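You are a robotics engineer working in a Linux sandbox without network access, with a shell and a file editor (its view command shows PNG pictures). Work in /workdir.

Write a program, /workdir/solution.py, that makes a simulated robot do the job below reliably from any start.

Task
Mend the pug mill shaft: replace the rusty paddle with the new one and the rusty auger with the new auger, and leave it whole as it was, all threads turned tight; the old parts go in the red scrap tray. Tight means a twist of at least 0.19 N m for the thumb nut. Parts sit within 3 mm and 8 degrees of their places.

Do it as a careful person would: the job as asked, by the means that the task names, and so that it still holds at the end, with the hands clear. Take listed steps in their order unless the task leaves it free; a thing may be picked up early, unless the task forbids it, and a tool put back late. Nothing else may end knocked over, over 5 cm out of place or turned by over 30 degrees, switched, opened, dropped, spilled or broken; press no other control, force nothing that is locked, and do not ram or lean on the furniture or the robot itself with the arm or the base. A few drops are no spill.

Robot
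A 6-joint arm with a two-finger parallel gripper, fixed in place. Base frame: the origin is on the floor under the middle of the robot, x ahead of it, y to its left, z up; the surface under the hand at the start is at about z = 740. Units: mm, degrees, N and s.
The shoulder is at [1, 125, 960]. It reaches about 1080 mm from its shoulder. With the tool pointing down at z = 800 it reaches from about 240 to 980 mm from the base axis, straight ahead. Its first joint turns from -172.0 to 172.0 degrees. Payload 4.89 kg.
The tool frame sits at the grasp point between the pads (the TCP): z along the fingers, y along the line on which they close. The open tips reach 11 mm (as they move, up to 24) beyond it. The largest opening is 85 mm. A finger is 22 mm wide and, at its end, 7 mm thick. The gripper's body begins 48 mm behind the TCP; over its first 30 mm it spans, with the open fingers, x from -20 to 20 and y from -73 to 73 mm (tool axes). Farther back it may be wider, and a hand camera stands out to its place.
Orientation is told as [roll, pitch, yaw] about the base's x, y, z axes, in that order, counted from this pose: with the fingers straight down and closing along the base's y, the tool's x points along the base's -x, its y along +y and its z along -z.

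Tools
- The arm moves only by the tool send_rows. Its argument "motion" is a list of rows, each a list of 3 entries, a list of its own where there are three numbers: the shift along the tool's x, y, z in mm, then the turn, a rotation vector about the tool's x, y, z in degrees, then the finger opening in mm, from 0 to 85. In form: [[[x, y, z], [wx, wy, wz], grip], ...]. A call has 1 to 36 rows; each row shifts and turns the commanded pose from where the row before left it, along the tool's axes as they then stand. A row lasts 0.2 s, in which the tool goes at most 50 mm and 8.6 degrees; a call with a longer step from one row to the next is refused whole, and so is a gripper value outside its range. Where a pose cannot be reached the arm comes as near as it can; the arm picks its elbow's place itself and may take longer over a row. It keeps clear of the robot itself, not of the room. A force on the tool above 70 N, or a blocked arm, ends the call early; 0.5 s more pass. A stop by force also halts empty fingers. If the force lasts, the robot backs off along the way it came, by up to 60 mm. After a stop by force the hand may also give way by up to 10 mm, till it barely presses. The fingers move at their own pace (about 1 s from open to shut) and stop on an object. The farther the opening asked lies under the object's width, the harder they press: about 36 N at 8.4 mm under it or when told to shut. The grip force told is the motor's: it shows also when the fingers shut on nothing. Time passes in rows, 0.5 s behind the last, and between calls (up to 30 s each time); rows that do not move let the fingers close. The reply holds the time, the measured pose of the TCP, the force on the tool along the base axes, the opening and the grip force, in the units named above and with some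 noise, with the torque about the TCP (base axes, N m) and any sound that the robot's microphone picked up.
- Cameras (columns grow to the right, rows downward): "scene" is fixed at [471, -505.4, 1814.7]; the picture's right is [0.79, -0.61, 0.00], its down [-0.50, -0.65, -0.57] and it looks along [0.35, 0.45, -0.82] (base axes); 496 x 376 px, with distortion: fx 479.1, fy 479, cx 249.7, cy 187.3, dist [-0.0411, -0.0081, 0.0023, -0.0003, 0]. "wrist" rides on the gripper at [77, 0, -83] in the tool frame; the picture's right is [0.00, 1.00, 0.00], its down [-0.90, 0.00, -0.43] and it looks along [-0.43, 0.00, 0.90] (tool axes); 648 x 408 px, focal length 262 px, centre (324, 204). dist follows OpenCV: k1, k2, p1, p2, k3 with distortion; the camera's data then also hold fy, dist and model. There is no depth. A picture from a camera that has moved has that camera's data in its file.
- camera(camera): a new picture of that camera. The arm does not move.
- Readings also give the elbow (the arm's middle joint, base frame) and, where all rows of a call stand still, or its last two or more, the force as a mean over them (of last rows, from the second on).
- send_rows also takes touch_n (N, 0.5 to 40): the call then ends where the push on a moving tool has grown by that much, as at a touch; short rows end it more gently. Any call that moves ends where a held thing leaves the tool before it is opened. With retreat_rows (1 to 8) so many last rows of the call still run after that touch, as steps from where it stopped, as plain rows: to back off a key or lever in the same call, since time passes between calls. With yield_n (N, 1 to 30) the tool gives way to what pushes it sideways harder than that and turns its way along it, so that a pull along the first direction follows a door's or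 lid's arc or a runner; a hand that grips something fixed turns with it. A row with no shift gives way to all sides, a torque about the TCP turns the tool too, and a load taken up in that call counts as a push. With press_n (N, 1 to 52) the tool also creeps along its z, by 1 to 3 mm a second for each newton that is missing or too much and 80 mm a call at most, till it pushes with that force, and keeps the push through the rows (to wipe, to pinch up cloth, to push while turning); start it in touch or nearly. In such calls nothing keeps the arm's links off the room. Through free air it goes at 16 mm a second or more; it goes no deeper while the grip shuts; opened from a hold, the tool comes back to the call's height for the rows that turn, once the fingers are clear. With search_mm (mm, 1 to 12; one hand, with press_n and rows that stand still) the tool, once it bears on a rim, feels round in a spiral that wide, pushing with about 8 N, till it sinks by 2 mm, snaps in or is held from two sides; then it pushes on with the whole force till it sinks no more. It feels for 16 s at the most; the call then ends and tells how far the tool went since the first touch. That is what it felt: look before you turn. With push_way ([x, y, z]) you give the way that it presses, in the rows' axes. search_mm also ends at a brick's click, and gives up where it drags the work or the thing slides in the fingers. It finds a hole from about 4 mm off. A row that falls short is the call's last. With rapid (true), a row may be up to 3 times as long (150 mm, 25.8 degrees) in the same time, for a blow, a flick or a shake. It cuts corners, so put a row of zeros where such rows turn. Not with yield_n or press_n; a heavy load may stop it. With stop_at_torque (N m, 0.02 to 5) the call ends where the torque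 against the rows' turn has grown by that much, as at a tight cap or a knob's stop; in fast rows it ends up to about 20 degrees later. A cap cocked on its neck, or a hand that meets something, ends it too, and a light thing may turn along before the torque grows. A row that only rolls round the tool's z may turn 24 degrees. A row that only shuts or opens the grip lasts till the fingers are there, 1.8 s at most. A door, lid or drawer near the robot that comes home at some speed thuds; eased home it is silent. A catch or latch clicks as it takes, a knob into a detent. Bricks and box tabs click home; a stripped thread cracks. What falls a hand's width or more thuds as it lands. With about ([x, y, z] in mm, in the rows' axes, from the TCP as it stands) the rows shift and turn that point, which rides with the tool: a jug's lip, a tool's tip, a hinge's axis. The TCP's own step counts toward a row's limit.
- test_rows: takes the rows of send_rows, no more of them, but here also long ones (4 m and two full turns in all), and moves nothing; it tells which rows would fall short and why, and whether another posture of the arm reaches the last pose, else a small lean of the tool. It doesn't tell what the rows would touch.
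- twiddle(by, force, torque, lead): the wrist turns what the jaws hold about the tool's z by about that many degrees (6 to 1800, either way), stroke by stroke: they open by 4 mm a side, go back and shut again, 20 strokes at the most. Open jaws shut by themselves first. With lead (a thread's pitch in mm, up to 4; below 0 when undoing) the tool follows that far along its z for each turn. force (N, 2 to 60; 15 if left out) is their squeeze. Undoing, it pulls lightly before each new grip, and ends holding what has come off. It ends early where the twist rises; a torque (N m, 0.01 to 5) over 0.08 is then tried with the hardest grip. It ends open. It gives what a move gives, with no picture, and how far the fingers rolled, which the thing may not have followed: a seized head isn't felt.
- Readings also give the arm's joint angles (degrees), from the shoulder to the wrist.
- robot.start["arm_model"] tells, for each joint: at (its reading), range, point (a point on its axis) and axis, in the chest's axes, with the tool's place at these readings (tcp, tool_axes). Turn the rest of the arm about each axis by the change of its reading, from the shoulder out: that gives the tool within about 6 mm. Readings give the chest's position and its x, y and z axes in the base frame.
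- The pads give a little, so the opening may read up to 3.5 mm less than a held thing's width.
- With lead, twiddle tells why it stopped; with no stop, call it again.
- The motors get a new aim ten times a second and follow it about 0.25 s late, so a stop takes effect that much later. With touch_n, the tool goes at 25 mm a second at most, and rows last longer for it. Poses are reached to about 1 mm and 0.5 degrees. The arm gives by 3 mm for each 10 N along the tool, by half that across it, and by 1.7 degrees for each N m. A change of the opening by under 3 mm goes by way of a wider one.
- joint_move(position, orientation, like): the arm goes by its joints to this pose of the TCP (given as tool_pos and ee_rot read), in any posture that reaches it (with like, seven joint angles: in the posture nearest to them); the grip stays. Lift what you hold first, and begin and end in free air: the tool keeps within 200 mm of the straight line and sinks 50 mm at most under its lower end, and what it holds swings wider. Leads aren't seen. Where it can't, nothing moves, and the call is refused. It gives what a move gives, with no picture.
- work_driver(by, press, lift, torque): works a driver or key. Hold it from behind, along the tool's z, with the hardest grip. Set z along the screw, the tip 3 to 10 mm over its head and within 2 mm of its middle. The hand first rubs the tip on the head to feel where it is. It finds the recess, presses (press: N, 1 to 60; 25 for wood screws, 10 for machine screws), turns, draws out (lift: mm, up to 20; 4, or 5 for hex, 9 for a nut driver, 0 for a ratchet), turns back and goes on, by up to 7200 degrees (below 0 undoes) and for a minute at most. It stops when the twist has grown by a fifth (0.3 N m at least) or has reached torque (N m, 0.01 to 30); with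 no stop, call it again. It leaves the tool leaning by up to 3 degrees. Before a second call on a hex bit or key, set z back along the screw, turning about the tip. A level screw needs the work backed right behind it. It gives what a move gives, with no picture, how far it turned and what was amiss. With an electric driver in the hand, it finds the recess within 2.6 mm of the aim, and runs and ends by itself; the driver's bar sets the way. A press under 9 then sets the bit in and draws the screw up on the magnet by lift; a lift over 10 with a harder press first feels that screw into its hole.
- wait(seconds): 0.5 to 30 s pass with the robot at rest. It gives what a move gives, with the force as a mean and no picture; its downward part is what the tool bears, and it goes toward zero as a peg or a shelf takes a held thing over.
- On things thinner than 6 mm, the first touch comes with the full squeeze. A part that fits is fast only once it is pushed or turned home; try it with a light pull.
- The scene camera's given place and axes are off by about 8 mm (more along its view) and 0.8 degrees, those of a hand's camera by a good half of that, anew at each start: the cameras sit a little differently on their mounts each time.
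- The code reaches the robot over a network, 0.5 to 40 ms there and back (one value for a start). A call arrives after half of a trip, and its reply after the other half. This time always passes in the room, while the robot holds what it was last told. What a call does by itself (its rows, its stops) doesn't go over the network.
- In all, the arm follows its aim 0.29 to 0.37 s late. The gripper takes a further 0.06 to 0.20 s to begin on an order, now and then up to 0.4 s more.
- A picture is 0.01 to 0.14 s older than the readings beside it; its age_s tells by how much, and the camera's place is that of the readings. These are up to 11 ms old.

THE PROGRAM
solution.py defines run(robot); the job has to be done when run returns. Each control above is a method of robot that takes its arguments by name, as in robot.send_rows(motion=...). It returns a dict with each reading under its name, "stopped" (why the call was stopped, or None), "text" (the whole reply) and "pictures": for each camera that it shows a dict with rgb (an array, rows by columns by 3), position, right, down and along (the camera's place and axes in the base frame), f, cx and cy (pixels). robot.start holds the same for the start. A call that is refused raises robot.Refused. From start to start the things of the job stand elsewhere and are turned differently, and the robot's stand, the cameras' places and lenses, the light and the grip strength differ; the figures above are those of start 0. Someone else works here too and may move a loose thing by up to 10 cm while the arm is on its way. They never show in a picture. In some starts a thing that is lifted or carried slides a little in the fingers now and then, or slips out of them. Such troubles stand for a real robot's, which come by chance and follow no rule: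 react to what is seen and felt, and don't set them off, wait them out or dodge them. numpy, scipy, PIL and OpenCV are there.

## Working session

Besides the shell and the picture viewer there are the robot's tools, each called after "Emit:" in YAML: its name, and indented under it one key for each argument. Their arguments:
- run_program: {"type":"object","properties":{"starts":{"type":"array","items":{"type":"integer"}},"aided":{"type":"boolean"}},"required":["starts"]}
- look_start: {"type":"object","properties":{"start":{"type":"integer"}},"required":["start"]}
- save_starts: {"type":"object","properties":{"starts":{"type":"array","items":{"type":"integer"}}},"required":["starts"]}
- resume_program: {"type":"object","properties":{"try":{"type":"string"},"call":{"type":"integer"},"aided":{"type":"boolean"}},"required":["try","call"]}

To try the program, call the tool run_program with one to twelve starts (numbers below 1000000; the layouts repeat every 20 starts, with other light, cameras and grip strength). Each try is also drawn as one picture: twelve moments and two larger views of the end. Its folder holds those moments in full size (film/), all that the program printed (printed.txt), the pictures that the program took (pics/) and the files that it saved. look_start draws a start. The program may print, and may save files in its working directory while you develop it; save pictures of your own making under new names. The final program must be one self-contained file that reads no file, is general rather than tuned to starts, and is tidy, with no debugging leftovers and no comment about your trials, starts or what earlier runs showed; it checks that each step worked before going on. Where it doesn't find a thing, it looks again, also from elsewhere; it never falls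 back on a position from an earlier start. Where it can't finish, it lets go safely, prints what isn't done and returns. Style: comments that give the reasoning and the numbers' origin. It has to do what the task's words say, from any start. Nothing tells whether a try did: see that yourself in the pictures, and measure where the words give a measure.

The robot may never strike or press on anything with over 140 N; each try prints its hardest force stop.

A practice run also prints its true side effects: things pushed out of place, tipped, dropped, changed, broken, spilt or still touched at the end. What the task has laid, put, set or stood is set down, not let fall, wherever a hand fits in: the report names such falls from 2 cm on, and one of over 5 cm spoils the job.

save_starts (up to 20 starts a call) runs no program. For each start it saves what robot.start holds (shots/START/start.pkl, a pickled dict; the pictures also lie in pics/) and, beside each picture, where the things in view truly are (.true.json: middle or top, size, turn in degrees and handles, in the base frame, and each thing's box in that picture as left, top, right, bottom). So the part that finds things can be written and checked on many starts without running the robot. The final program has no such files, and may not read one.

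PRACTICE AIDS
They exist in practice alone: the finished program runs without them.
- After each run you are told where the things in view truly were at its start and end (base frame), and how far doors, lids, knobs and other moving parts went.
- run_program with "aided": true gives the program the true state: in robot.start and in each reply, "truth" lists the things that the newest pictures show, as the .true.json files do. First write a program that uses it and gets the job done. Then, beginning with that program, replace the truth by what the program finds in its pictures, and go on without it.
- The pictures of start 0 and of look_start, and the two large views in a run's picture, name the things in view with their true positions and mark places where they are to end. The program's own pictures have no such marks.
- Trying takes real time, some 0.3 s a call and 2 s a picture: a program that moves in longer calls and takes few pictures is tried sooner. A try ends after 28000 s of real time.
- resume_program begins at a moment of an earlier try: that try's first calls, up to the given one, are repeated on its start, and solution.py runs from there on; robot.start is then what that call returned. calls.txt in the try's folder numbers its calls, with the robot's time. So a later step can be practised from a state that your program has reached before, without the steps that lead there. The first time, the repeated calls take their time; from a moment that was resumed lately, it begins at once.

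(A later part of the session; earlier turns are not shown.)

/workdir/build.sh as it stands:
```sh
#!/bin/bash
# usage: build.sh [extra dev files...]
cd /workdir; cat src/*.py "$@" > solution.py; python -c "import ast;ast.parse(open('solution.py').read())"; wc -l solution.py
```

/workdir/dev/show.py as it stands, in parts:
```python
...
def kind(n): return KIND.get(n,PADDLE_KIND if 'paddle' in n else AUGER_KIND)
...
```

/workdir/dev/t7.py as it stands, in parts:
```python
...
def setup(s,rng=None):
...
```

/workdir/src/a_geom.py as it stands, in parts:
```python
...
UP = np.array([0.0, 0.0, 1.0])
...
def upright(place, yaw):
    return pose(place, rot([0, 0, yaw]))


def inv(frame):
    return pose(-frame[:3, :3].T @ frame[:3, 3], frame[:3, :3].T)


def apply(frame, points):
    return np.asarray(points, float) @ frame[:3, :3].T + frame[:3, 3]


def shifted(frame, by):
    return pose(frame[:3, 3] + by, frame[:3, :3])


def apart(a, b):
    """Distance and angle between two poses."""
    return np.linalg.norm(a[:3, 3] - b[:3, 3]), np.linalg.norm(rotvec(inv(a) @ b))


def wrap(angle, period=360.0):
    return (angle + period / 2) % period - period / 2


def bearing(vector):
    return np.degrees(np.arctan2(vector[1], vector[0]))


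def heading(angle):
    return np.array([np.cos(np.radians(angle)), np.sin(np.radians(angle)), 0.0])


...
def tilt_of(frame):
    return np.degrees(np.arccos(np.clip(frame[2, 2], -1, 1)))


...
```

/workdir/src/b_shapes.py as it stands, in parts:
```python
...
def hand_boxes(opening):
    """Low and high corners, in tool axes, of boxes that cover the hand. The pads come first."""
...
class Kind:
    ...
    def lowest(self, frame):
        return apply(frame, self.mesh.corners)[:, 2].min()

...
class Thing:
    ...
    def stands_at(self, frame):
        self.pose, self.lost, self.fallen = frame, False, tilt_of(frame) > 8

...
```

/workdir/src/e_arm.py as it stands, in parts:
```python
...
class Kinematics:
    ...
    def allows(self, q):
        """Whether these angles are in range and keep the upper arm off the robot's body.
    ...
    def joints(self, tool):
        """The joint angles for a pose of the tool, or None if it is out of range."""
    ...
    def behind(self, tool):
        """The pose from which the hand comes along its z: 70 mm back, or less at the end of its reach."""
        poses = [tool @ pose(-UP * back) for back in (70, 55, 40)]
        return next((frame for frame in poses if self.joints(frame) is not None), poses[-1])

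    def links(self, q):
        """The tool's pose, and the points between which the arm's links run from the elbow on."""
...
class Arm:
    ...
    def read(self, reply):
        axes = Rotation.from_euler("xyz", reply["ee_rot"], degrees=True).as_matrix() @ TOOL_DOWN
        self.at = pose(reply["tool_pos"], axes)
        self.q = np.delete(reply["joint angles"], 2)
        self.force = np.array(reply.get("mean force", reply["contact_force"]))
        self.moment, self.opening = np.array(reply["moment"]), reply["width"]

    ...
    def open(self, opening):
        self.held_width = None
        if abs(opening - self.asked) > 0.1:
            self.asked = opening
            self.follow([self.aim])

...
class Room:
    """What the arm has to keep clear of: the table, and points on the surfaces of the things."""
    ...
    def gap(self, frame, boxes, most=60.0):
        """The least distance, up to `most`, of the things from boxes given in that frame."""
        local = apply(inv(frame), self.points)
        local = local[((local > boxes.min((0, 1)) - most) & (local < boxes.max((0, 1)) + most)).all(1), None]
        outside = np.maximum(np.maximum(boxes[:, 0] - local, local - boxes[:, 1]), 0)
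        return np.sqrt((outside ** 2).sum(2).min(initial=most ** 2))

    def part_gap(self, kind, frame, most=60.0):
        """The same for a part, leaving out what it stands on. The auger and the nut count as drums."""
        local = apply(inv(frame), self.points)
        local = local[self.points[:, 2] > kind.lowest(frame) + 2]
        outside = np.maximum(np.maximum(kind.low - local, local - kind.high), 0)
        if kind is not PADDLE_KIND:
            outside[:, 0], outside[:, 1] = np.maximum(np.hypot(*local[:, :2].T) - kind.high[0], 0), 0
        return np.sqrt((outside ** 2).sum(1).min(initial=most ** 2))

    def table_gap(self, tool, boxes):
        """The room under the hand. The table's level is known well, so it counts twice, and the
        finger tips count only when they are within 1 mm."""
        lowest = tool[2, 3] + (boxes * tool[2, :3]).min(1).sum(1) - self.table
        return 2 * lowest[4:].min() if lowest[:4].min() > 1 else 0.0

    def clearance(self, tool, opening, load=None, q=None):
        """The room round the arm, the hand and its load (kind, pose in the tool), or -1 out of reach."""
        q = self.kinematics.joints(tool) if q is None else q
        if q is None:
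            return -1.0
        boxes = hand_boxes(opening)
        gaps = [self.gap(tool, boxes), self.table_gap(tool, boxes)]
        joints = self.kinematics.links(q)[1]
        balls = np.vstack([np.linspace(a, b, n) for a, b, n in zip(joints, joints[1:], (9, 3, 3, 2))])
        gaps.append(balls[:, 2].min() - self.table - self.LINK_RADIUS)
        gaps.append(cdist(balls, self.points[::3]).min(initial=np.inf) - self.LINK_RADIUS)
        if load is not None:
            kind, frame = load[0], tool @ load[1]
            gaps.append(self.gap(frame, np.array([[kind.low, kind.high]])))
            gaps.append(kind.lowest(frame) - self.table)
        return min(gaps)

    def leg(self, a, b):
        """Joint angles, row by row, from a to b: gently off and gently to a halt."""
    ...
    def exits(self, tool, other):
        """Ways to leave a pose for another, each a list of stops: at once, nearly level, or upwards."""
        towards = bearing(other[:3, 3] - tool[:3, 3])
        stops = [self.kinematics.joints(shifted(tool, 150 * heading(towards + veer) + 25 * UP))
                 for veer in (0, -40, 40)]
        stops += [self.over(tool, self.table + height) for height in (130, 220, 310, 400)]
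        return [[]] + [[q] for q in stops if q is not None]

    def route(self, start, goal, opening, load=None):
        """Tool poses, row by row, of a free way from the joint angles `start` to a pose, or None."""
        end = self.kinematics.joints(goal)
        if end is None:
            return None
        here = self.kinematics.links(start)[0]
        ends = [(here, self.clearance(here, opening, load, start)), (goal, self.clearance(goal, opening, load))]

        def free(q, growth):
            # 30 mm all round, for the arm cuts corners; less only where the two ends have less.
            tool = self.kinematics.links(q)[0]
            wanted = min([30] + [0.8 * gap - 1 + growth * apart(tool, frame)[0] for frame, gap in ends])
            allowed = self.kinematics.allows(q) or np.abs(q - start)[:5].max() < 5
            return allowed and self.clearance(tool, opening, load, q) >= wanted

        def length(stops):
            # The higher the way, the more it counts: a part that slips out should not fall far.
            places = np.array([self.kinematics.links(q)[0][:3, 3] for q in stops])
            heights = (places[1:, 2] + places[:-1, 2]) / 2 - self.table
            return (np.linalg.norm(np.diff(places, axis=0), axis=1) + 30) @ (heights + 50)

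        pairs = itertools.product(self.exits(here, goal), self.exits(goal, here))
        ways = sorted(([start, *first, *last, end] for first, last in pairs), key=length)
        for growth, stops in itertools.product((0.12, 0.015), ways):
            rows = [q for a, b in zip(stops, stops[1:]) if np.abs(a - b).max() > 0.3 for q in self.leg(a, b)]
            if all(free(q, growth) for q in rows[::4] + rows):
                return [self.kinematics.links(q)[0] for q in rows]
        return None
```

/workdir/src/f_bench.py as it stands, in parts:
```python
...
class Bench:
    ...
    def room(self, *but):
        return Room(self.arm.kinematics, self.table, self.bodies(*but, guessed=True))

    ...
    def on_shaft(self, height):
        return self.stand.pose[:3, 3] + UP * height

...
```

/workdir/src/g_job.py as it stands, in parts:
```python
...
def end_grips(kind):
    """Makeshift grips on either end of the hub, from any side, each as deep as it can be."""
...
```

```bash
cd /workdir && cat dev/t7.py && cat src/c_view.py src/d_find.py
```

```text
# planning-only check on the true layouts
exec(open('/workdir/dev/t5.py').read().split("if __name__")[0])
class R: pass
def setup(s,rng=None):
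    d=pickle.load(open(f'shots/{s}/start.pkl','rb')); T=truth(s); r=R(); r.start=d
    j=Job(r); j.stand.stands_at(T['stand']); j.stack_up(2); j.leaflet.stands_at(T['leaflet']@pose([15,35,0]))
    j.tray.stands_at(T.get('tray',T['stand']@pose([-310,0,0]))); j.new_auger.stands_at(T['auger']); j.new_paddle.stands_at(T['paddle'])
    pl=R(); pl.clutter=lambda spot,r: float(np.hypot(*(spot-j.on_shaft(0))[:2])>280); j.plans=[pl]
    j.rows=0; j.high=[]
    def follow(poses,**k):
        for a,b in zip([j.arm.aim,*poses],poses):
            dd,an=apart(a,b); assert dd<=50 and an<=8.6,(dd,an)
        j.rows+=len(poses)
        if j.held: j.high.append([round(j.held.kind.lowest(p@j.in_hand)-740) for p in poses])
        if poses: j.arm.aim=j.arm.at=poses[-1]; j.arm.q=j.arm.kinematics.joints(poses[-1]); assert j.arm.q is not None
        j.arm.opening=max(j.arm.asked,36); return True
    j.arm.follow=follow; j.picture=lambda:None
    return j
def put(j,T): j.arm.aim=j.arm.at=T; j.arm.q=j.arm.kinematics.joints(T)
def sim(j,thing,places,depth=0):
    t0=time.time()
    try: g,where=j.plan_grip(thing,places)
    except Setback: return f'{thing.name}: NO GRIP {time.time()-t0:.0f}s'
    c=j.choose(thing,[(0,g)],where(thing))
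    g,goal=c; room=j.room(thing)
    out=f'{thing.name[:9]}>{where.__name__[:3]} l{180-tilt_of(g):.0f} c{j.crowding(room,thing,thing.pose,g,16):.1f}/{j.crowding(room,thing,goal,g,8):.1f}'+(f' t{tilt_of(goal):.0f}' if thing.fallen else '')
    try:
        j.travel(j.arm.kinematics.behind(thing.pose@g)); put(j,shifted(thing.pose@g,UP*j.rise(thing.pose))); j.held,j.in_hand=thing,inv(g); j.arm.asked=j.arm.opening=36
        if thing in j.stack: j.stack.remove(thing)
        j.travel(shifted(goal@g,UP*j.rise(goal)))
    except Setback as e: out+=' NOWAY'+('held' if j.held else '')
    j.held=None; thing.pose=goal; put(j,j.arm.kinematics.behind(goal@g)); j.arm.asked=j.arm.opening=85
    if where==j.shaft_places: j.stack.append(thing)
    if thing is j.old_auger: out+=f' left{j.room_left(thing.pose):.1f}'
    if time.time()-t0>3: out+=f' {time.time()-t0:.0f}s'
    if where!=places and not thing.fallen: out+=' !! '+(sim(j,thing,places,depth+1) if depth<2 else 'NO END')
    return out
if __name__=='__main__':
  for s in map(int,sys.argv[1:]):
    j=setup(s); j.overview(j.on_shaft(0)); o=[]
    for turn, lean in ((-120, 15), (-45, 45), (45, 45), (120, 15)):
        j.look_at(j.on_shaft(150), 250, lean, turn, but=[j.stand, *j.stack]); o.append(f'{wrap(bearing(j.arm.at[:3,1])-90-bearing(j.on_shaft(0))):.0f}/{180-tilt_of(j.arm.at):.0f}')
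    top=j.stack[3]
    ra=j.reach; j.reach=lambda t,g: j.travel(j.arm.kinematics.behind(t.pose@g)); j.reach_nut(-1); j.reach=ra
    for th,pl in ((j.nut,j.table_places),(j.old_auger,j.tray_places),(top,j.table_places),(j.old_paddle,j.tray_places),(j.new_paddle,j.shaft_places),(top,j.shaft_places),(j.new_auger,j.shaft_places),(j.nut,j.shaft_places)):
        if th not in j.stack: j.look_at(th.middle,190+th.kind.radius,but=[th])
        o.append(sim(j,th,pl))
        if "NO" in o[-1]: break
    print(s,j.rows,sum(map(len,j.high)),sum(h>150 for l in j.high for h in l),' | '.join(o),flush=True)

# ---------------------------------------------------------------------------------------------
# Pictures, and shapes fitted to the edges in them
# ---------------------------------------------------------------------------------------------

def hidden(eye, points, bodies):
    """Which points lie behind one of the bodies, each a (mesh, pose), as seen from `eye`."""
    points, result = np.asarray(points), np.zeros(len(points), bool)
    for mesh, frame in bodies:
        back = inv(frame)
        result[~result] = mesh.hides(apply(back, eye), apply(back, points[~result]))
    return result


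def level_grid(centre, radius, z, step):
    line = np.arange(-radius, radius + 1, step)
    x, y = np.meshgrid(centre[0] + line, centre[1] + line)
    return np.stack([x, y, np.full_like(x, z, dtype=float)], -1)


class View:
    """One picture with its camera. `eye` is the camera's pose, corrected for its mount."""

    def __init__(self, picture, tool=None, opening=None, mount=np.eye(4), grey=None):
        self.rgb = cv2.GaussianBlur(np.asarray(picture["rgb"], np.float32), (0, 0), 0.7)
        self.size = np.array(self.rgb.shape[1::-1])
        axes = np.array([picture["right"], picture["down"], picture["along"]], float).T
        self.told = pose(picture["position"], Rotation.from_matrix(axes).as_matrix())
        self.focal = np.array([picture["f"], picture.get("fy", picture["f"])])
        self.centre = np.array([picture["cx"], picture["cy"]]) - 0.5  # pixel middles
        self.dist = np.array(picture.get("dist", np.zeros(5)), float)
        self.tool, self.opening = tool, opening
        self.set_mount(mount)
        # The table fills most of a picture; its grey takes out the light and the colour cast.
        self.grey = np.median(self.rgb[self.free], axis=0) if grey is None else grey

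    def set_mount(self, mount, margin=5):
        """Correct the camera's pose, and mark the pixels that the fingers leave free."""
        self.eye = self.told @ mount
        covered = np.zeros(self.rgb.shape[:2], np.uint8)
        if self.tool is not None:
            for low, high in hand_boxes(self.opening)[:11]:
                corners = apply(self.tool, np.vstack(box(np.maximum(low, [-99, -99, -85]), high)))
                cv2.fillConvexPoly(covered, cv2.convexHull(self.project(corners).astype(np.int32)), 1)
        self.free = cv2.dilate(covered, np.ones((margin, margin), np.uint8)) == 0

    def project(self, points, eye=None):
        local = apply(inv(self.eye if eye is None else eye), points)
        xy = local[..., :2] / np.maximum(local[..., 2:], 1.0)
        if self.dist.any():
            r2 = np.minimum((xy ** 2).sum(-1, keepdims=True), 1.0)
            xy = xy * (1 + self.dist[0] * r2 + self.dist[1] * r2 ** 2)
        return xy * self.focal + self.centre

    def on_level(self, pixels, z):
        """Where the rays through these pixels meet the level z."""
        xy = (np.asarray(pixels, float) - self.centre) / self.focal
        r2 = (xy ** 2).sum(-1, keepdims=True)
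        xy = xy / (1 + self.dist[0] * r2 + self.dist[1] * r2 ** 2)
        rays = np.concatenate([xy, np.ones_like(r2)], -1) @ self.eye[:3, :3].T
        return self.eye[:3, 3] + rays * (z - self.eye[2, 3]) / np.minimum(rays[..., 2:], -1e-3)

    def shows(self, pixels):
        inside = ((pixels > 3) & (pixels < self.size - 4)).all(-1)
        return inside & self.read(self.free, pixels)

    def read(self, image, pixels):
        at = np.clip(np.round(pixels), 0, self.size - 1).astype(int)
        return image[at[..., 1], at[..., 0]]

    def colours(self):
        """A mask for each colour, by the logarithms of red/green and green/blue against the table.

        The things read: tray (0.8, 0.1), rust (0.3, 0.13), brass (0.2, 0.8), new auger (-0.45, -0.45)."""
        red, green, blue = np.moveaxis(np.log((self.rgb + 4) / (self.grey + 4)), 2, 0)
        a, b = red - green, green - blue
        plain = (np.abs(a + 0.03) < 0.13) & (np.abs(b + 0.04) < 0.16)
        glare = (green > 0.6) & (a > -0.12) & (b > 0.22)  # brass that mirrors a lamp is pale yellow
        return {"red": (a > 0.52) & (b < 0.35),
                "rust": (a > 0.16) & (a < 0.52) & (b > 0) & (b < 0.33),
                "brass": (a > 0) & (a < 0.52) & (b > 0.36) | glare,
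                "blue": (a < -0.2) & (b < -0.25),
                "steel": plain,
                "white": plain & (green > 0.35)}

    def edge_maps(self):
        """For eight directions of an edge's normal: how clearly (0 to 1) one passes near each pixel."""
        level = np.linalg.norm(self.rgb, axis=2) + 40
        dx, dy = (cv2.Sobel(self.rgb, -1, *order) / 8 for order in ((1, 0), (0, 1)))
        slopes = np.array([np.linalg.norm(dx * np.cos(a) + dy * np.sin(a), axis=2) / level
                           for a in np.arange(8, dtype=np.float32) * np.pi / 8])
        contrast = np.maximum(slopes - np.roll(slopes, 4, axis=0), 0) / 0.03
        return np.array([cv2.GaussianBlur(cv2.dilate(c ** 2 / (1 + c ** 2), None), (0, 0), 1) for c in contrast])

    def edge_strength(self, pixels, normals):
        at = np.clip(np.round(pixels), 0, self.size - 1).astype(int)
        direction = np.round(np.arctan2(normals[:, 1], normals[:, 0]) * 8 / np.pi).astype(int) % 8
        return self.edge_maps[direction, at[..., 1], at[..., 0]]

    def busy(self):
        return self.edge_maps.max(0) > 0.5

    def steepness(self, point):
        """The angle at which the camera looks down on a point."""
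        ray = self.eye[:3, 3] - point
        return bearing([np.hypot(*ray[:2]), ray[2]])

    def covered_by(self, bodies):
        mask = np.zeros(self.rgb.shape[:2], np.uint8)
        for mesh, frame in bodies:
            world = apply(frame, mesh.triangles)
            ahead = (apply(inv(self.eye), world)[..., 2] > 10).all(1)
            for corners in self.project(world[ahead]).astype(np.int32):
                cv2.fillConvexPoly(mask, corners, 1)
        return cv2.dilate(mask, np.ones((7, 7), np.uint8)) > 0

    def sees(self, points, bodies):
        """Which points are in the picture, and hidden neither by the hand nor by these bodies."""
        seen = self.shows(self.project(points))
        seen[seen] = ~hidden(self.eye[:3, 3], points[seen], bodies)
        return seen

    def clutter(self, spot, radius, bodies=()):
        """The share of a disc on the table that shows edges; None if under half of it is in view."""
        grid = level_grid(spot, radius, spot[2], radius / 12).reshape(-1, 3)
        grid = grid[np.hypot(*(grid - spot)[:, :2].T) < radius]
        seen = self.sees(grid, bodies)
        return self.read(self.busy, self.project(grid[seen])).mean() if seen.mean() > 0.5 else None

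    def edge_points(self, mesh, frame, others=(), spacing=3.0):
        """Points on a body's visible edges, in its own axes, and the edges' normals in the picture."""
        ends = mesh.corners[mesh.outline(apply(inv(frame), self.eye[:3, 3]))]
        run = np.diff(self.project(apply(frame, ends)), axis=1)[:, 0]
        length = np.linalg.norm(run, axis=1) + 1e-6
        total = np.concatenate([[0], np.cumsum(np.minimum(length, 400))])
        along = np.interp(np.arange(spacing / 2, total[-1], spacing), total, np.arange(len(total)))
        edge, share = along.astype(int), along[:, None] % 1
        points = ends[edge, 0] * (1 - share) + ends[edge, 1] * share
        seen = self.sees(apply(frame, points), [(mesh, frame), *others])
        return points[seen], (run / length[:, None])[edge[seen]] @ [[0, 1], [-1, 0]]

    def edges_across(self, pixels, normals, reach):
        """Offsets and weights (0 to 1) of the colour edges within `reach` along each normal."""
        steps = np.arange(-reach - 1, reach + 1.01, 0.5)
        profile = 0
        for aside in (-1, 0, 1):  # a mean along the edge tells it from grain and from crossing edges
            start = pixels + aside * normals @ [[0, 1], [-1, 0]]
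            at = (start[:, None] + normals[:, None] * steps[:, None]).astype(np.float32)
            profile = profile + cv2.remap(self.rgb, at, None, cv2.INTER_CUBIC, borderMode=cv2.BORDER_REPLICATE) / 3
        slope = np.linalg.norm(profile[:, 2:] - profile[:, :-2], axis=2)
        a, b, c = slope[:, :-2], slope[:, 1:-1], slope[:, 2:]
        peak = (b > a) & (b >= c)
        offsets = steps[2:-2] + 0.25 * peak * (a - c) / np.minimum(a - 2 * b + c, -1e-6)
        # The table's mottling changes by under 2 % a pixel; half weight is given at twice that.
        contrast = b / (np.linalg.norm(profile[:, 2:-2], axis=2) + 40) / 0.04
        return offsets, peak * contrast ** 3 / (1 + contrast ** 3)


def fit_edges(views, model, start, spread, widths, others=()):
    """Fit the numbers that `model` turns into (bodies, mount or None) to the edges in the views.

    `spread` is how far each number is expected to lie from `start`. Each point of the model is
    drawn to the edges near it; what counts as near shrinks through `widths` (pixels).
    Gives the numbers, and the share of the points that then lie on an edge."""
    start, spread = np.array(start, float), np.array(spread, float)
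    values, score = start.copy(), 0.0
    for width in widths:
        bodies, mount = model(values)
        points, normals, found = [], [], []
        for view in views:
            if mount is not None:
                view.set_mount(mount, margin=int(5 + 4 * width))
            for k, (mesh, frame) in enumerate(bodies):
                own, across = view.edge_points(mesh, frame, [*bodies[:k], *bodies[k + 1:], *others])
                if len(own):
                    points.append((view, k, own))
                    normals.append(across)
                    found.append(view.edges_across(view.project(apply(frame, own)), across, 3 * width + 1))
        if sum(map(len, normals)) < 20:
            return values, 0.0
        normals = np.vstack(normals)
        offsets, weights = (np.vstack(column) for column in zip(*found))

        def pixels(numbers):
            frames, fix = model(numbers)
            return np.vstack([v.project(apply(frames[i][1], p), None if fix is None else v.told @ fix)
                              for v, i, p in points])

        now = pixels(values)
        slopes = np.stack([((pixels(values + 0.01 * unit) - now) * normals).sum(1) / 0.01
                           for unit in np.eye(len(values))], 1)
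        change = np.zeros(len(values))
        stiffness = (1 + width ** 2) * 4 / spread ** 2  # neighbouring points err alike, some four at a time
        for _ in range(6):
            near = weights * np.exp(-0.5 * ((offsets - (slopes @ change)[:, None]) / width) ** 2)
            total = near.sum(1) + 1e-9
            aim, trust = (near * offsets).sum(1) / total, total / (total + 0.3)
            change = np.linalg.solve(slopes.T @ (slopes * trust[:, None]) + np.diag(stiffness),
                                     slopes.T @ (trust * aim) + stiffness * (start - values))
        values = values + change
        score = (weights * np.exp(-0.5 * (offsets - (slopes @ change)[:, None]) ** 2)).max(1).mean()
    return values, score


# ---------------------------------------------------------------------------------------------
# Finding things
# ---------------------------------------------------------------------------------------------

# How far a pose may be off, as shifts along and turns about the base's axes.
LYING = (15, 15, 0.3, 0.2, 0.2, 15)
SETTLED = (5, 5, 1, 0.2, 0.2, 5)
THREADED = (0.5, 0.5, 5, 1, 1, 4)
HANGING = (4, 4, 6, 12, 12, 12)
ANYHOW = (15, 15, 6, 20, 20, 20)
FINE = (3, 2, 1.3, 0.9)
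WIDE = (8, 5) + FINE
# A shape scores 0.6 and more on the thing itself, and under 0.5 on a near miss or on clutter.
SURE, POSSIBLE = 0.52, 0.35


def best(fits):
    """The pair with the highest score."""
    return max(fits, key=lambda fit: fit[1])


def moved(frame, middle, numbers):
    """The pose shifted by three numbers and turned, about the body's middle, by three more."""
    centre = apply(frame, middle)
    return pose(centre + numbers[:3], rot(numbers[3:])) @ shifted(frame, -centre)


def flipped(kind, frame):
    return moved(frame, kind.middle, np.r_[0, 0, 0, 180 * frame[:3, 0]])


def levelled(kind, frame, table):
    """A measured pose without its errors: a tilt of under 4 degrees, and what is sunk in the table."""
    turn = np.degrees(np.cross(frame[:3, 2], UP)) * np.sign(frame[2, 2])
    if np.linalg.norm(turn) < 4:
        frame = moved(frame, kind.middle, np.r_[0, 0, 0, turn])
    return shifted(frame, UP * max(0, table - kind.lowest(frame)))


def refine(views, thing, guess, spread, widths, others=()):
    """The thing's pose near `guess`, and how well (0 to 1) its edges and its colour agree there."""
    kind = thing.kind
    numbers, score = fit_edges(views, lambda n: ([(kind.mesh, moved(guess, kind.middle, n))], None),
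                               np.zeros(6), spread, widths, others)
    frame = moved(guess, kind.middle, numbers)
    twins = [apply(other, kind.middle) for mesh, other in others if mesh is kind.mesh]
    if any(np.linalg.norm(apply(frame, kind.middle) - twin) < HUB for twin in twins):
        return frame, 0.0  # that is another part of the same shape
    return frame, score * min(1.0, colour_share(views, thing, frame, others) / 0.7)


def colour_share(views, thing, frame, others=()):
    """The share of the thing's visible surface that has its colour, were it at that pose."""
    points = apply(frame, thing.kind.mesh.cloud(round(thing.kind.radius / 8)))
    agree = []
    for view in views:
        pixels = view.project(points[view.sees(points, others)])
        agree.extend(view.read(ndimage.binary_dilation(view.colours[thing.colour]), pixels))
    return np.mean(agree) if agree else 0.0


def seen_share(view, thing, frame, others=()):
    points = apply(frame, thing.kind.mesh.cloud(round(thing.kind.radius / 8)))
    return view.sees(points, others).mean()


def likely_spots(view, thing, centre, radius, table, others, count=3):
    """Places on the table where the thing's colour shows; for grey steel, where edges crowd."""
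    if thing.colour == "steel":
        marks = view.busy & ~view.covered_by(others)
        others = ()
    else:
        marks = view.colours[thing.colour]
    step = max(4.0, thing.kind.radius / 12)
    grid = level_grid(centre, radius + thing.kind.radius, table + thing.kind.middle[2], step)
    marked = view.read(marks, view.project(grid))
    marked[marked] = view.sees(grid[marked], others)
    density = ndimage.gaussian_filter(marked.astype(float), 0.45 * thing.kind.radius / step, mode="constant")
    peaks = (density == ndimage.maximum_filter(density, 5)) & (density > 0.04)
    return grid[peaks][np.argsort(-density[peaks])[:count]]


def slide(view, thing, frame, reach, others):
    """Slide the thing's outline over the picture by up to `reach` mm; gives the best score and pose."""
    kind = thing.kind
    middle = apply(frame, kind.middle)
    scale = view.focal[0] / max(apply(inv(view.eye), middle)[2], 50)  # pixels a mm
    points, normals = view.edge_points(kind.mesh, frame, others, max(1.5, kind.radius * scale / 9))
    if len(points) < 25:
        return 0.0, frame
    line = np.arange(-int(reach * scale / 2), int(reach * scale / 2) + 1) * 2
    shifts = np.stack(np.meshgrid(line, line), -1).reshape(-1, 1, 2)
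    scores = view.edge_strength(view.project(apply(frame, points)) + shifts, normals).mean(1)
    inside = view.project(apply(frame, kind.mesh.cloud(round(kind.radius / 3)) * 0.9 + kind.middle * 0.1))
    scores *= 0.5 + view.read(view.colours[thing.colour], inside + shifts).mean(1)
    found = view.on_level(view.project(middle) + shifts[scores.argmax(), 0], middle[2])
    return scores.max(), shifted(frame, found - middle)


def resting(kind, axes, spot, table):
    """The pose with these axes, the middle over `spot` and the lowest point on the table."""
    place = np.asarray(spot, float) - axes @ kind.middle
    place[2] = table - (kind.mesh.corners @ axes[2]).min()
    return pose(place, axes)


def attitudes(kind, any_way_up):
    """Axes to try: upright at every yaw, or with the own axis in every direction."""
    if not any_way_up:
        return [rot([0, 0, yaw]) for yaw in np.arange(0, max(kind.period, 1), 7.5)]
    most = 90 if kind is PADDLE_KIND else 180  # a paddle is the same either way up
    return [rot([0, 0, yaw]) @ rot([0, tilt, 0]) @ rot([0, 0, spin])
            for tilt in np.arange(0, most + 1, 22.5)
            for yaw in np.linspace(0, 360, 1 + int(17 * np.sin(np.radians(tilt))), endpoint=False)
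            for spin in range(0, max(kind.period, 1), 15 if kind is PADDLE_KIND else 30)]


def search(view, thing, centre, radius, table, others, any_way_up=False):
    """Poses of the thing within `radius` of `centre` as (pose, score), the best first."""
    tries = [slide(view, thing, resting(thing.kind, axes, spot, table), 0.5 * thing.kind.radius, others)
             for spot in likely_spots(view, thing, centre, radius, table, others)
             for axes in attitudes(thing.kind, any_way_up)]
    tries.sort(key=lambda t: -t[0])
    found = [refine([view], thing, frame, ANYHOW if any_way_up else LYING, FINE, others)
             for score, frame in tries[:12 if any_way_up else 4] if score > 0]
    return sorted(found, key=lambda f: -f[1])


def search_shaft(views, thing, seat, table, others):
    """The pose and score of a part somewhere on the shaft: on the square, or askew on the stud."""
    def glance(frame):
        total = colour_share(views, thing, frame)
        for view in views:
            points, normals = view.edge_points(thing.kind.mesh, frame, spacing=5)
            total += view.edge_strength(view.project(apply(frame, points)), normals).sum() / (len(points) + 1)
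        return total

    guesses = [seat @ upright(UP * (table + foot - seat[2, 3]), yaw)
               for foot in np.arange(seat[2, 3] - table, STUD_TOP + 3, 3)
               for yaw in range(0, max(thing.kind.period, 1), 90 if foot < SQUARE_TOP - 6 else 10)]
    guesses.sort(key=glance)
    return best(refine(views, thing, guess, HANGING, widths, others)
                for guess in [seat] + guesses[-12:] for widths in (FINE, WIDE))


def fit_in_hand(view, kind, in_hand):
    """The pose in the tool of a held part that may have slid from `in_hand`, and its score.

    Between flat pads a hub can slide along its axis and across it, swing about the pads' line
    and spin about its own axis; it can hardly move in any other way."""
    along = in_hand[:3, 2] * [1, 0, 1] if abs(in_hand[1, 2]) < 0.7 else UP
    along = along / np.linalg.norm(along)
    basis = pose(15 * UP, np.array([np.cross([0, 1, 0], along), [0, 1, 0], along]).T)

    def placed(numbers):
        return view.tool @ basis @ pose(numbers[:3], rot(numbers[3:])) @ inv(basis) @ in_hand

    def fit(start):
        return fit_edges([view], lambda n: ([(kind.mesh, placed(n))], None), start, (3, 1, 5, 1.5, 6, 5), WIDE[1:])

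    numbers, score = fit(np.zeros(6))
    if score < SURE + 0.1:
        points, normals = view.edge_points(kind.mesh, view.tool @ in_hand)
        starts = list(itertools.product((-3, 0, 3), [0], np.arange(-18, 18.1, 1.5), [0], range(-24, 25, 4), range(-9, 10, 3)))
        pixels = view.project(np.array([apply(placed(start), points) for start in starts]))
        likely = np.argsort(-view.edge_strength(pixels, normals).mean(1))[:16]
        numbers, score = best([(numbers, score + 0.02)] + [fit(starts[k]) for k in likely])
    return inv(view.tool) @ placed(numbers), score


def stack_seats():
    """The poses of the paddles (from the lowest up), the auger and the nut in the stand's axes."""
    return ([upright([0, 0, FIRST_PADDLE + k * PADDLE_HEIGHT], 90 * (k % 2)) for k in range(PADDLES)]
            + [pose([0, 0, AUGER_FOOT]), pose([0, 0, NUT_FOOT])])


def whole_shaft(stand):
    meshes = [PADDLE] * PADDLES + [AUGER, NUT]
    return [(STAND, stand)] + [(mesh, stand @ seat) for mesh, seat in zip(meshes, stack_seats())]


def spot_shaft(view, table):
    """Where the picture shows brass at the nut's height over rust at the auger's, or None."""
    density = 1.0
    for colour, height, blur in (("brass", NUT_FOOT + 10, 2), ("rust", AUGER_FOOT + 20, 4)):
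        pixels = view.project(level_grid((0, 0), 1200, table + height, 6))
        marked = view.read(view.colours[colour], pixels) & view.shows(pixels)
        # Less the same, blurred more widely: a patch counts, a floor or wall of that colour doesn't.
        near, wide = (ndimage.gaussian_filter(marked.astype(float), b) for b in (blur, 3 * blur))
        density = density * np.maximum(near - 1.5 * wide, 0)
    if density.max() < 0.01:
        return None
    return level_grid((0, 0), 1200, table, 6).reshape(-1, 3)[density.argmax()]


def fit_shaft(views, stand, mount, widths, free_mount=True):
    """Fit the stand and the camera's mount to views of the whole shaft; gives (both poses, score)."""
    def unpack(n):
        return shifted(stand, n[:3]) @ upright((0, 0, 0), n[3]), mount @ pose(n[4:7], rot(n[7:]))

    def model(n):
        frame, fix = unpack(n)
        return whole_shaft(frame), fix

    # The hand camera is told to be off by about 5 mm and half a degree.
    spread = np.concatenate([[30, 30, 10, 15], np.array([5, 5, 5, 0.6, 0.6, 0.6]) * (1 if free_mount else 0.01)])
    numbers, score = fit_edges(views, model, np.zeros(10), spread, widths)
    return unpack(numbers), score


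def find_leaflet(views, leaflet, centre):
    """The pose of the white card near `centre` and its score. It faces the robot, roughly."""
    # Pairs of points just inside and just outside its border, in the card's own axes.
    border = square(1.0, 0, 24)[:, :2]
    span = np.array([[LEAFLET_KIND.high[0], 0, 0], LEAFLET_TOP / 2])
    inner, outer = (LEAFLET_TOP / 2 + share * border @ span for share in (0.87, 1.13))
    places = level_grid(centre, 700, centre[2], 25).reshape(-1, 3)
    tries = []
    for yaw in bearing(centre) - 90 + np.arange(-90, 91, 10):
        axes, scores = rot([0, 0, yaw]), np.zeros(len(places))
        for view in views:
            a, b = (view.project(places[:, None] + points @ axes.T) for points in (inner, outer))
            white = view.colours["white"].astype(int)
            scores += ((view.read(white, a) - view.read(white, b)) * view.shows(a) * view.shows(b)).sum(1)
        tries.append((scores.max(), pose(places[scores.argmax()], axes)))
    tries.sort(key=lambda t: -t[0])
    return best(refine(views, leaflet, frame, (40, 40, 0.3, 0.2, 0.2, 15), (8, 6, 4, 3, 2, 1.3))
                for _, frame in tries[:3])
```

```bash
cd /workdir && python - <<'E'
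import re
p='src/e_arm.py'; s=open(p).read()
s=s.replace('''        """The same for a part, leaving out what it stands on. The auger and the nut count as drums."""
        local = apply(inv(frame), self.points)
        local = local[self.points[:, 2] > kind.lowest(frame) + 2]
''','''        """The same for a part: a paddle counts as a box, the auger and the nut as drums."""
        local = apply(inv(frame), self.points)
''')
s=s.replace('''            gaps.append(self.gap(frame, np.array([[kind.low, kind.high]])))
            gaps.append(kind.lowest(frame) - self.table)
''','''            gaps += [self.part_gap(kind, frame), kind.lowest(frame) - self.table]
''')
open(p,'w').write(s)
E
./build.sh; head -20 dev/t5.py; export OMP_NUM_THREADS=1 OPENBLAS_NUM_THREADS=1
timeout 500 python dev/t15.py 1 6 > /tmp/a.txt & timeout 500 python dev/t15.py 2 6 > /tmp/b.txt; wait; grep -h -E 'NO|\{' /tmp/a.txt /tmp/b.txt
```

```text
1959 solution.py
exec(open('/workdir/dev/lib.py').read())
L=pickle.load(open('dev/leaflets.pkl','rb'))
def truth(s):
    th={}
    for c in ('scene','wrist'):
        for t in json.load(open(f'shots/{s}/pics/000_{c}.true.json'))['things']:
            th[(t['name'],tuple(t.get('centre',t.get('top'))))]=t
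    out={}
    for (n,c),t in th.items():
        if n=='rusty paddle': out['stand']=upright([c[0],c[1],740],t['yaw'])
        if n=='paddle' and c[2]<760: out['paddle']=upright([c[0],c[1],740],t['yaw'])
        if n=='auger': out['auger']=upright([c[0],c[1],740],t['yaw'])
        if n=='red scrap tray': out['tray']=upright([c[0],c[1],740],t['yaw'])
    out['leaflet']=L[s]
    return out
if __name__=='__main__':
  ims=[]
  for s in range(20):
    d=pickle.load(open(f'shots/{s}/start.pkl','rb')); T=truth(s)
    tool=pose(d['tool_pos'],Rotation.from_euler('xyz',d['ee_rot'],degrees=True).as_matrix()@TOOL_DOWN)
augerD 10 off 135 dir -28 R 966 top -111 yaw -21: new auger>rig l135 c0.0/0.0 t65 NOWAYheld
augerD 0 off 153 dir -173 R 655 top -66 yaw 24: new auger>rig l135 c0.0/0.1 t65 NOWAYheld
nutU 6 off 127 dir 18 R 887 top -35 yaw -14: thumb nut: NO GRIP 2s
{'augerL': '6/6', 'augerD': '4/6', 'augerU': '6/6', 'padS': '6/6', 'padU': '6/6', 'nutD': '6/6', 'nutR': '6/6', 'nutU': '5/6'}
augerL 16 off 132 dir 113 R 678 top 153 yaw 36: new auger>rig l80 c0.0/0.0 t10 NOWAYheld
augerU 0 off 122 dir -12 R 922 top -6 yaw -71: new auger>sha l15 c0.4/0.4 NOWAYheld
nutR 16 off 113 dir 158 R 603 top 78 yaw -12: thumb nut>rig l70 c3.0/0.0 t30 NOWAYheld
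nutR 19 off 232 dir -16 R 873 top 7 yaw -83: thumb nut: NO GRIP 1s
{'augerL': '5/6', 'augerD': '6/6', 'augerU': '5/6', 'padS': '6/6', 'padU': '6/6', 'nutD': '6/6', 'nutR': '4/6', 'nutU': '6/6'}
```

```bash
cd /workdir && cat > dev/t16.py <<'E'
src=open('/workdir/dev/t15.py').read()
head,body=src.split("rng=np.random",1)
exec(head)
_route=Room.route
def route(self,start,goal,opening,load=None):
    r=_route(self,start,goal,opening,load)
    if r is None and load is not None:
        here=self.kinematics.links(start)[0]; end=self.kinematics.joints(goal)
        ends=[(here, self.clearance(here, opening, load, start)), (goal, self.clearance(goal, opening, load))]
        print('  ROUTE fail: start',start.round(),'end',end.round(),'clear',[round(e[1],1) for e in ends],here[:3,3].round(),goal[:3,3].round(), 'exits',len(self.exits(here,goal)),len(self.exits(goal,here)))
        for first,last in itertools.product(self.exits(here, goal), self.exits(goal, here)):
            stops=[start,*first,*last,end]
            rows=[q for a,b in zip(stops,stops[1:]) if np.abs(a-b).max()>0.3 for q in self.leg(a,b)]
            for i,q in enumerate(rows):
                tool=self.kinematics.links(q)[0]
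                wanted=min([30]+[0.8*gap-1+0.015*apart(tool,frame)[0] for frame,gap in ends])
                c=self.clearance(tool,opening,load,q)
                if c<wanted or not self.kinematics.allows(q):
                    print(f'[{i}/{len(rows)} c{c:.0f} w{wanted:.0f} h{self.gap(tool,hand_boxes(opening)):.0f} t{self.table_gap(tool,hand_boxes(opening)):.0f} nl{self.clearance(tool,opening,None,q):.0f}]',end=''); break
        print()
    return r
Room.route=route
exec("rng=np.random"+body)
E
export OMP_NUM_THREADS=1 OPENBLAS_NUM_THREADS=1
timeout 500 python dev/t16.py 1 6 > /tmp/a.txt & timeout 500 python dev/t16.py 2 6 > /tmp/b.txt; wait; grep -h -A2 -E 'ROUTE' /tmp/a.txt /tmp/b.txt | cut -c1-700
```

```text
  ROUTE fail: start [ -64.   71.   24.   67.   53. -132.] end [-15.  53.  70.  61. 132. -19.] clear [np.float64(24.8), np.float64(45.0)] [ 653. -590.  850.] [ 587. -175.  825.] exits 8 8
[1/26 c15 w19 h37 t195 nl37][1/32 c17 w19 h39 t196 nl39][1/32 c16 w19 h39 t196 nl39][1/33 c17 w19 h39 t196 nl39][1/29 c15 w19 h38 t197 nl38][1/31 c15 w19 h39 t200 nl39][1/34 c15 w19 h40 t203 nl40][1/37 c15 w19 h40 t206 nl40][1/33 c3 w19 h29 t218 nl29][1/39 c3 w19 h29 t218 nl29][1/39 c3 w19 h29 t218 nl29][1/40 c3 w19 h29 t218 nl29][1/36 c3 w19 h29 t218 nl29][1/38 c3 w19 h29 t218 nl29][1/41 c3 w19 h29 t218 nl29][1/44 c3 w19 h29 t218 nl29][1/32 c11 w20 h24 t217 nl24][1/38 c11 w20 h24 t217 nl24][1/38 c11 w20 h24 t217 nl24][1/39 c11 w20 h24 t217 nl24][1/35 c11 w20 h24 t217 nl24][1/37 c11 w20 h24 t217 nl24][1/40 c11 w20 h24 t217 nl24][1/43 c11 w20 h24 t217 nl24][1/33 c13 w19 h42 t219 nl42][1/39 c1
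augerD 10 off 135 dir -28 R 966 top -111 yaw -21: new auger>rig l135 c0.0/0.0 t65 NOWAYheld 3s
--
  ROUTE fail: start [-21.  28. 132. 192.  57. -41.] end [ 22.  60.  56.  51. 125. -15.] clear [np.float64(40.6), np.float64(45.0)] [645.  58. 850.] [603. 212. 828.] exits 8 8
[2/24 c24 w30 h60 t177 nl60][2/29 c22 w30 h60 t176 nl60][2/30 c25 w30 h60 t180 nl60][2/30 c24 w30 h60 t177 nl60][2/27 c25 w30 h60 t179 nl60][2/29 c26 w30 h60 t182 nl60][2/32 c28 w30 h59 t186 nl59][2/35 c26 w30 h56 t188 nl56][9/29 c29 w30 h60 t196 nl60][10/35 c11 w30 h60 t169 nl60][10/35 c12 w30 h60 t170 nl60][10/35 c10 w30 h54 t166 nl54][10/32 c12 w30 h60 t167 nl60][10/34 c17 w30 h60 t179 nl60][10/37 c23 w30 h60 t190 nl60][10/40 c29 w30 h58 t202 nl58][1/29 c15 w30 h40 t214 nl40][1/35 c15 w30 h40 t214 nl40][1/35 c15 w30 h40 t214 nl40][1/35 c15 w30 h40 t214 nl40][1/32 c15 w30 h40 t214 nl40][1/34 c15 w30 h40 t214 nl40][1/37 c15 w30 h40 t214 nl40][1/40 c15 w30 h40 t214 nl40][9/29 c29 w30 h60 t19
augerD 0 off 153 dir -173 R 655 top -66 yaw 24: new auger>rig l135 c0.0/0.1 t65 NOWAYheld 3s
--
  ROUTE fail: start [ 62.  44. 107. 191. 110.  22.] end [14. 61. 51. 45. 65. 10.] clear [np.float64(23.3), np.float64(45.0)] [344. 654. 814.] [552. 368. 841.] exits 8 7
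[1/24 c16 w18 h40 t124 nl40][2/30 c8 w18 h32 t112 nl32][1/30 c18 w18 h43 t126 nl43][1/26 c16 w18 h41 t125 nl41][1/29 c16 w18 h41 t127 nl41][1/32 c15 w18 h42 t129 nl42][1/36 c15 w18 h44 t131 nl44][0/29 c17 w18 h49 t135 nl49][0/35 c17 w18 h49 t135 nl49][0/35 c17 w18 h49 t135 nl49][0/31 c17 w18 h49 t135 nl49][0/34 c17 w18 h49 t135 nl49][0/37 c17 w18 h49 t135 nl49][0/41 c17 w18 h49 t135 nl49][7/29 c19 w20 h37 t172 nl37][7/35 c18 w20 h37 t173 nl37][7/35 c17 w20 h38 t174 nl38][7/31 c19 w20 h37 t172 nl37][9/34 c18 w20 h22 t133 nl22][10/37 c11 w20 h32 t116 nl32][11/42 c7 w20 h42 t122 nl42][0/29 c14 w18 h47 t135 nl47][0/35 c14 w18 h47 t135 nl47][0/35 c14 w18 h47 t135 nl47][0/31 c14 w18 h47 t135 nl47]
augerL 16 off 132 dir 113 R 678 top 153 yaw 36: new auger>rig l80 c0.0/0.0 t10 NOWAYheld 3s
--
  ROUTE fail: start [  -7.   67.   29.   88.   77. -122.] end [ -8.  34.  61.  93.  75. -98.] clear [np.float64(9.6), np.float64(14.5)] [922.  86. 843.] [ 800.   97. 1038.] exits 8 5
[0/8 c7 w7 h16 t246 nl16][0/8 c7 w7 h16 t246 nl16][0/8 c7 w7 h16 t246 nl16][1/11 c0 w7 h16 t290 nl16][1/15 c4 w7 h20 t285 nl20][0/14 c5 w7 h15 t231 nl15][0/14 c5 w7 h15 t231 nl15][0/14 c5 w7 h15 t231 nl15][0/16 c5 w7 h15 t231 nl15][0/21 c5 w7 h15 t231 nl15][0/13 c5 w7 h9 t231 nl9][0/13 c5 w7 h9 t231 nl9][0/13 c5 w7 h9 t231 nl9][0/16 c5 w7 h9 t231 nl9][0/20 c5 w7 h9 t231 nl9][0/14 c6 w7 h20 t231 nl20][0/14 c6 w7 h20 t231 nl20][0/14 c6 w7 h20 t231 nl20][0/17 c6 w7 h20 t231 nl20][0/21 c6 w7 h20 t231 nl20][2/10 c7 w7 h22 t297 nl22][2/10 c7 w7 h22 t297 nl22][2/10 c7 w7 h22 t297 nl22][2/12 c7 w7 h22 t298 nl22][3/16 c2 w8 h18 t344 nl18][1/11 c4 w7 h19 t313 nl19][1/11 c4 w7 h19 t313 nl19][1/11 c4 w7
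augerU 0 off 122 dir -12 R 922 top -6 yaw -71: new auger>sha l15 c0.4/0.4 NOWAYheld
--
  ROUTE fail: start [ 56.  40.  86. 122. 109. -76.] end [ 31.  43. 107. 190.  91.   1.] clear [np.float64(12.9), np.float64(45.0)] [394. 583. 817.] [609. 486. 810.] exits 8 8
[1/22 c7 w9 h7 t164 nl7][2/27 c6 w9 h6 t159 nl6][1/27 c9 w9 h9 t166 nl9][1/27 c9 w9 h9 t164 nl9][1/25 c7 w9 h7 t167 nl7][1/28 c6 w9 h6 t172 nl6][1/31 c6 w9 h6 t176 nl6][1/34 c5 w9 h5 t180 nl5][0/28 c3 w10 h3 t173 nl3][0/33 c3 w10 h3 t173 nl3][0/33 c3 w10 h3 t173 nl3][0/33 c3 w10 h3 t173 nl3][0/31 c3 w10 h3 t173 nl3][0/34 c3 w10 h3 t173 nl3][0/37 c3 w10 h3 t173 nl3][0/40 c3 w10 h3 t173 nl3][0/28 c5 w10 h5 t174 nl5][0/33 c5 w10 h5 t174 nl5][0/33 c5 w10 h5 t174 nl5][0/33 c5 w10 h5 t174 nl5][0/31 c5 w10 h5 t174 nl5][0/34 c5 w10 h5 t174 nl5][0/37 c5 w10 h5 t174 nl5][0/40 c5 w10 h5 t174 nl5][0/28 c2 w10 h2 t173 nl2][0/33 c2 w10 h2 t173 nl2][0/33 c2 w10 h2 t173 nl2][0/33 c2 w10 h2 t173 nl2][0/31 c2
nutR 16 off 113 dir 158 R 603 top 78 yaw -12: thumb nut>rig l70 c3.0/0.0 t30 NOWAYheld 3s
```

```bash
cd /workdir && python - <<'E'
p='src/e_arm.py'; s=open(p).read()
s=s.replace('''    def route(self, start, goal, opening, load=None):
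''','''    def sidestep(self, tool, opening, load):
        """The pose 90 mm to that side on which the way is roomiest."""
        def room_along(angle):
            gaps = [self.clearance(shifted(tool, far * heading(angle)), opening, load) for far in (15, 40, 65, 90)]
            return np.prod(np.maximum(gaps, 0))

        return shifted(tool, 90 * heading(max(range(0, 360, 15), key=room_along)))

    def route(self, start, goal, opening, load=None):
''')
s=s.replace('''        pairs = itertools.product(self.exits(here, goal), self.exits(goal, here))
''','''        leaving = self.exits(here, goal)
        if ends[0][1] < 44:  # something is nearer than the table is to a lifted part
            aside = self.sidestep(here, opening, load)
            stop = self.kinematics.joints(aside)
            leaving += [[stop, *more] for more in self.exits(aside, goal) if stop is not None]
        pairs = itertools.product(leaving, self.exits(goal, here))
''')
open(p,'w').write(s)
E
./build.sh; export OMP_NUM_THREADS=1 OPENBLAS_NUM_THREADS=1
timeout 550 python dev/t16.py 1 8 > /tmp/a.txt & timeout 550 python dev/t16.py 2 8 > /tmp/b.txt; wait; grep -h -E 'ROUTE|NO|\{' /tmp/a.txt /tmp/b.txt | cut -c1-300
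```

```text
1972 solution.py
nutU 6 off 127 dir 18 R 887 top -35 yaw -14: thumb nut: NO GRIP 2s
nutU 3 off 166 dir -22 R 889 top -59 yaw -11: thumb nut: NO GRIP 1s
{'augerL': '8/8', 'augerD': '8/8', 'augerU': '8/8', 'padS': '8/8', 'padU': '8/8', 'nutD': '8/8', 'nutR': '8/8', 'nutU': '6/8'}
nutR 19 off 232 dir -16 R 873 top 7 yaw -83: thumb nut: NO GRIP 1s
{'augerL': '8/8', 'augerD': '8/8', 'augerU': '8/8', 'padS': '8/8', 'padU': '8/8', 'nutD': '8/8', 'nutR': '7/8', 'nutU': '8/8'}
```

```bash
cd /workdir && cat > dev/t17.py <<'E'
exec(open('/workdir/dev/t7.py').read().split("\nif __name")[0])
for s,r,a in ((6,127,18),(3,166,-22)):
    j=setup(s); th=j.nut; j.stack=j.stack[:5]
    P=upright(j.on_shaft(0)+r*heading(a+bearing(j.on_shaft(0))),0); th.stands_at(P); room=j.room(th)
    print(s,'shaft',j.on_shaft(0),'nut',P[:3,3],'leaflet',apply(inv(j.leaflet.pose),P[:3,3]), 'tray',apply(inv(j.tray.pose),P[:3,3]),[round(apart(t.pose,P)[0]) for t in (j.new_auger,j.new_paddle)])
    res=[]
    for c,g in th.kind.grips+end_grips(th.kind):
        T=P@g; st=[T,room.kinematics.behind(T),shifted(T,UP*45)]
        if any(room.kinematics.joints(x) is None for x in st): continue
        res.append((min(room.clearance(x,52) for x in st),min(room.gap(x,hand_boxes(52)) for x in st),room.table_gap(T,hand_boxes(52)),180-tilt_of(T),wrap(bearing(T[:3,2])-bearing(P[:3,3]))))
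    res.sort(reverse=True); print(len(res)); print(np.array(res[:5]).round(1))
E
python dev/t17.py
```

```text
6 shaft [700. 450. 740.] nut [780.38 548.33 740.  ] leaflet [-454.46  -47.62   -0.31] tray [211.67  80.38   0.  ] [166, 277]
142
[[ 0.   0.  70.7 30.  84.9]
 [ 0.   0.  70.7 30.  84.9]
 [ 0.   0.  67.7 30.  84.9]
 [ 0.   0.  62.5 35.  84.9]
 [ 0.   0.  53.8 45.  69.9]]
3 shaft [389. 742. 740.] nut [515.54 849.44 740.  ] leaflet [-246.94   15.05    0.17] tray [323.92 164.74   0.  ] [222, 162]
65
[[ 0.   0.  83.3 15.  31.3]
 [ 0.   0.  83.3 15.  31.3]
 [ 0.   0.  76.7 20.  41.3]
 [ 0.   0.  70.7 30.  61.3]
 [ 0.   0.  70.7 30.  61.3]]
```

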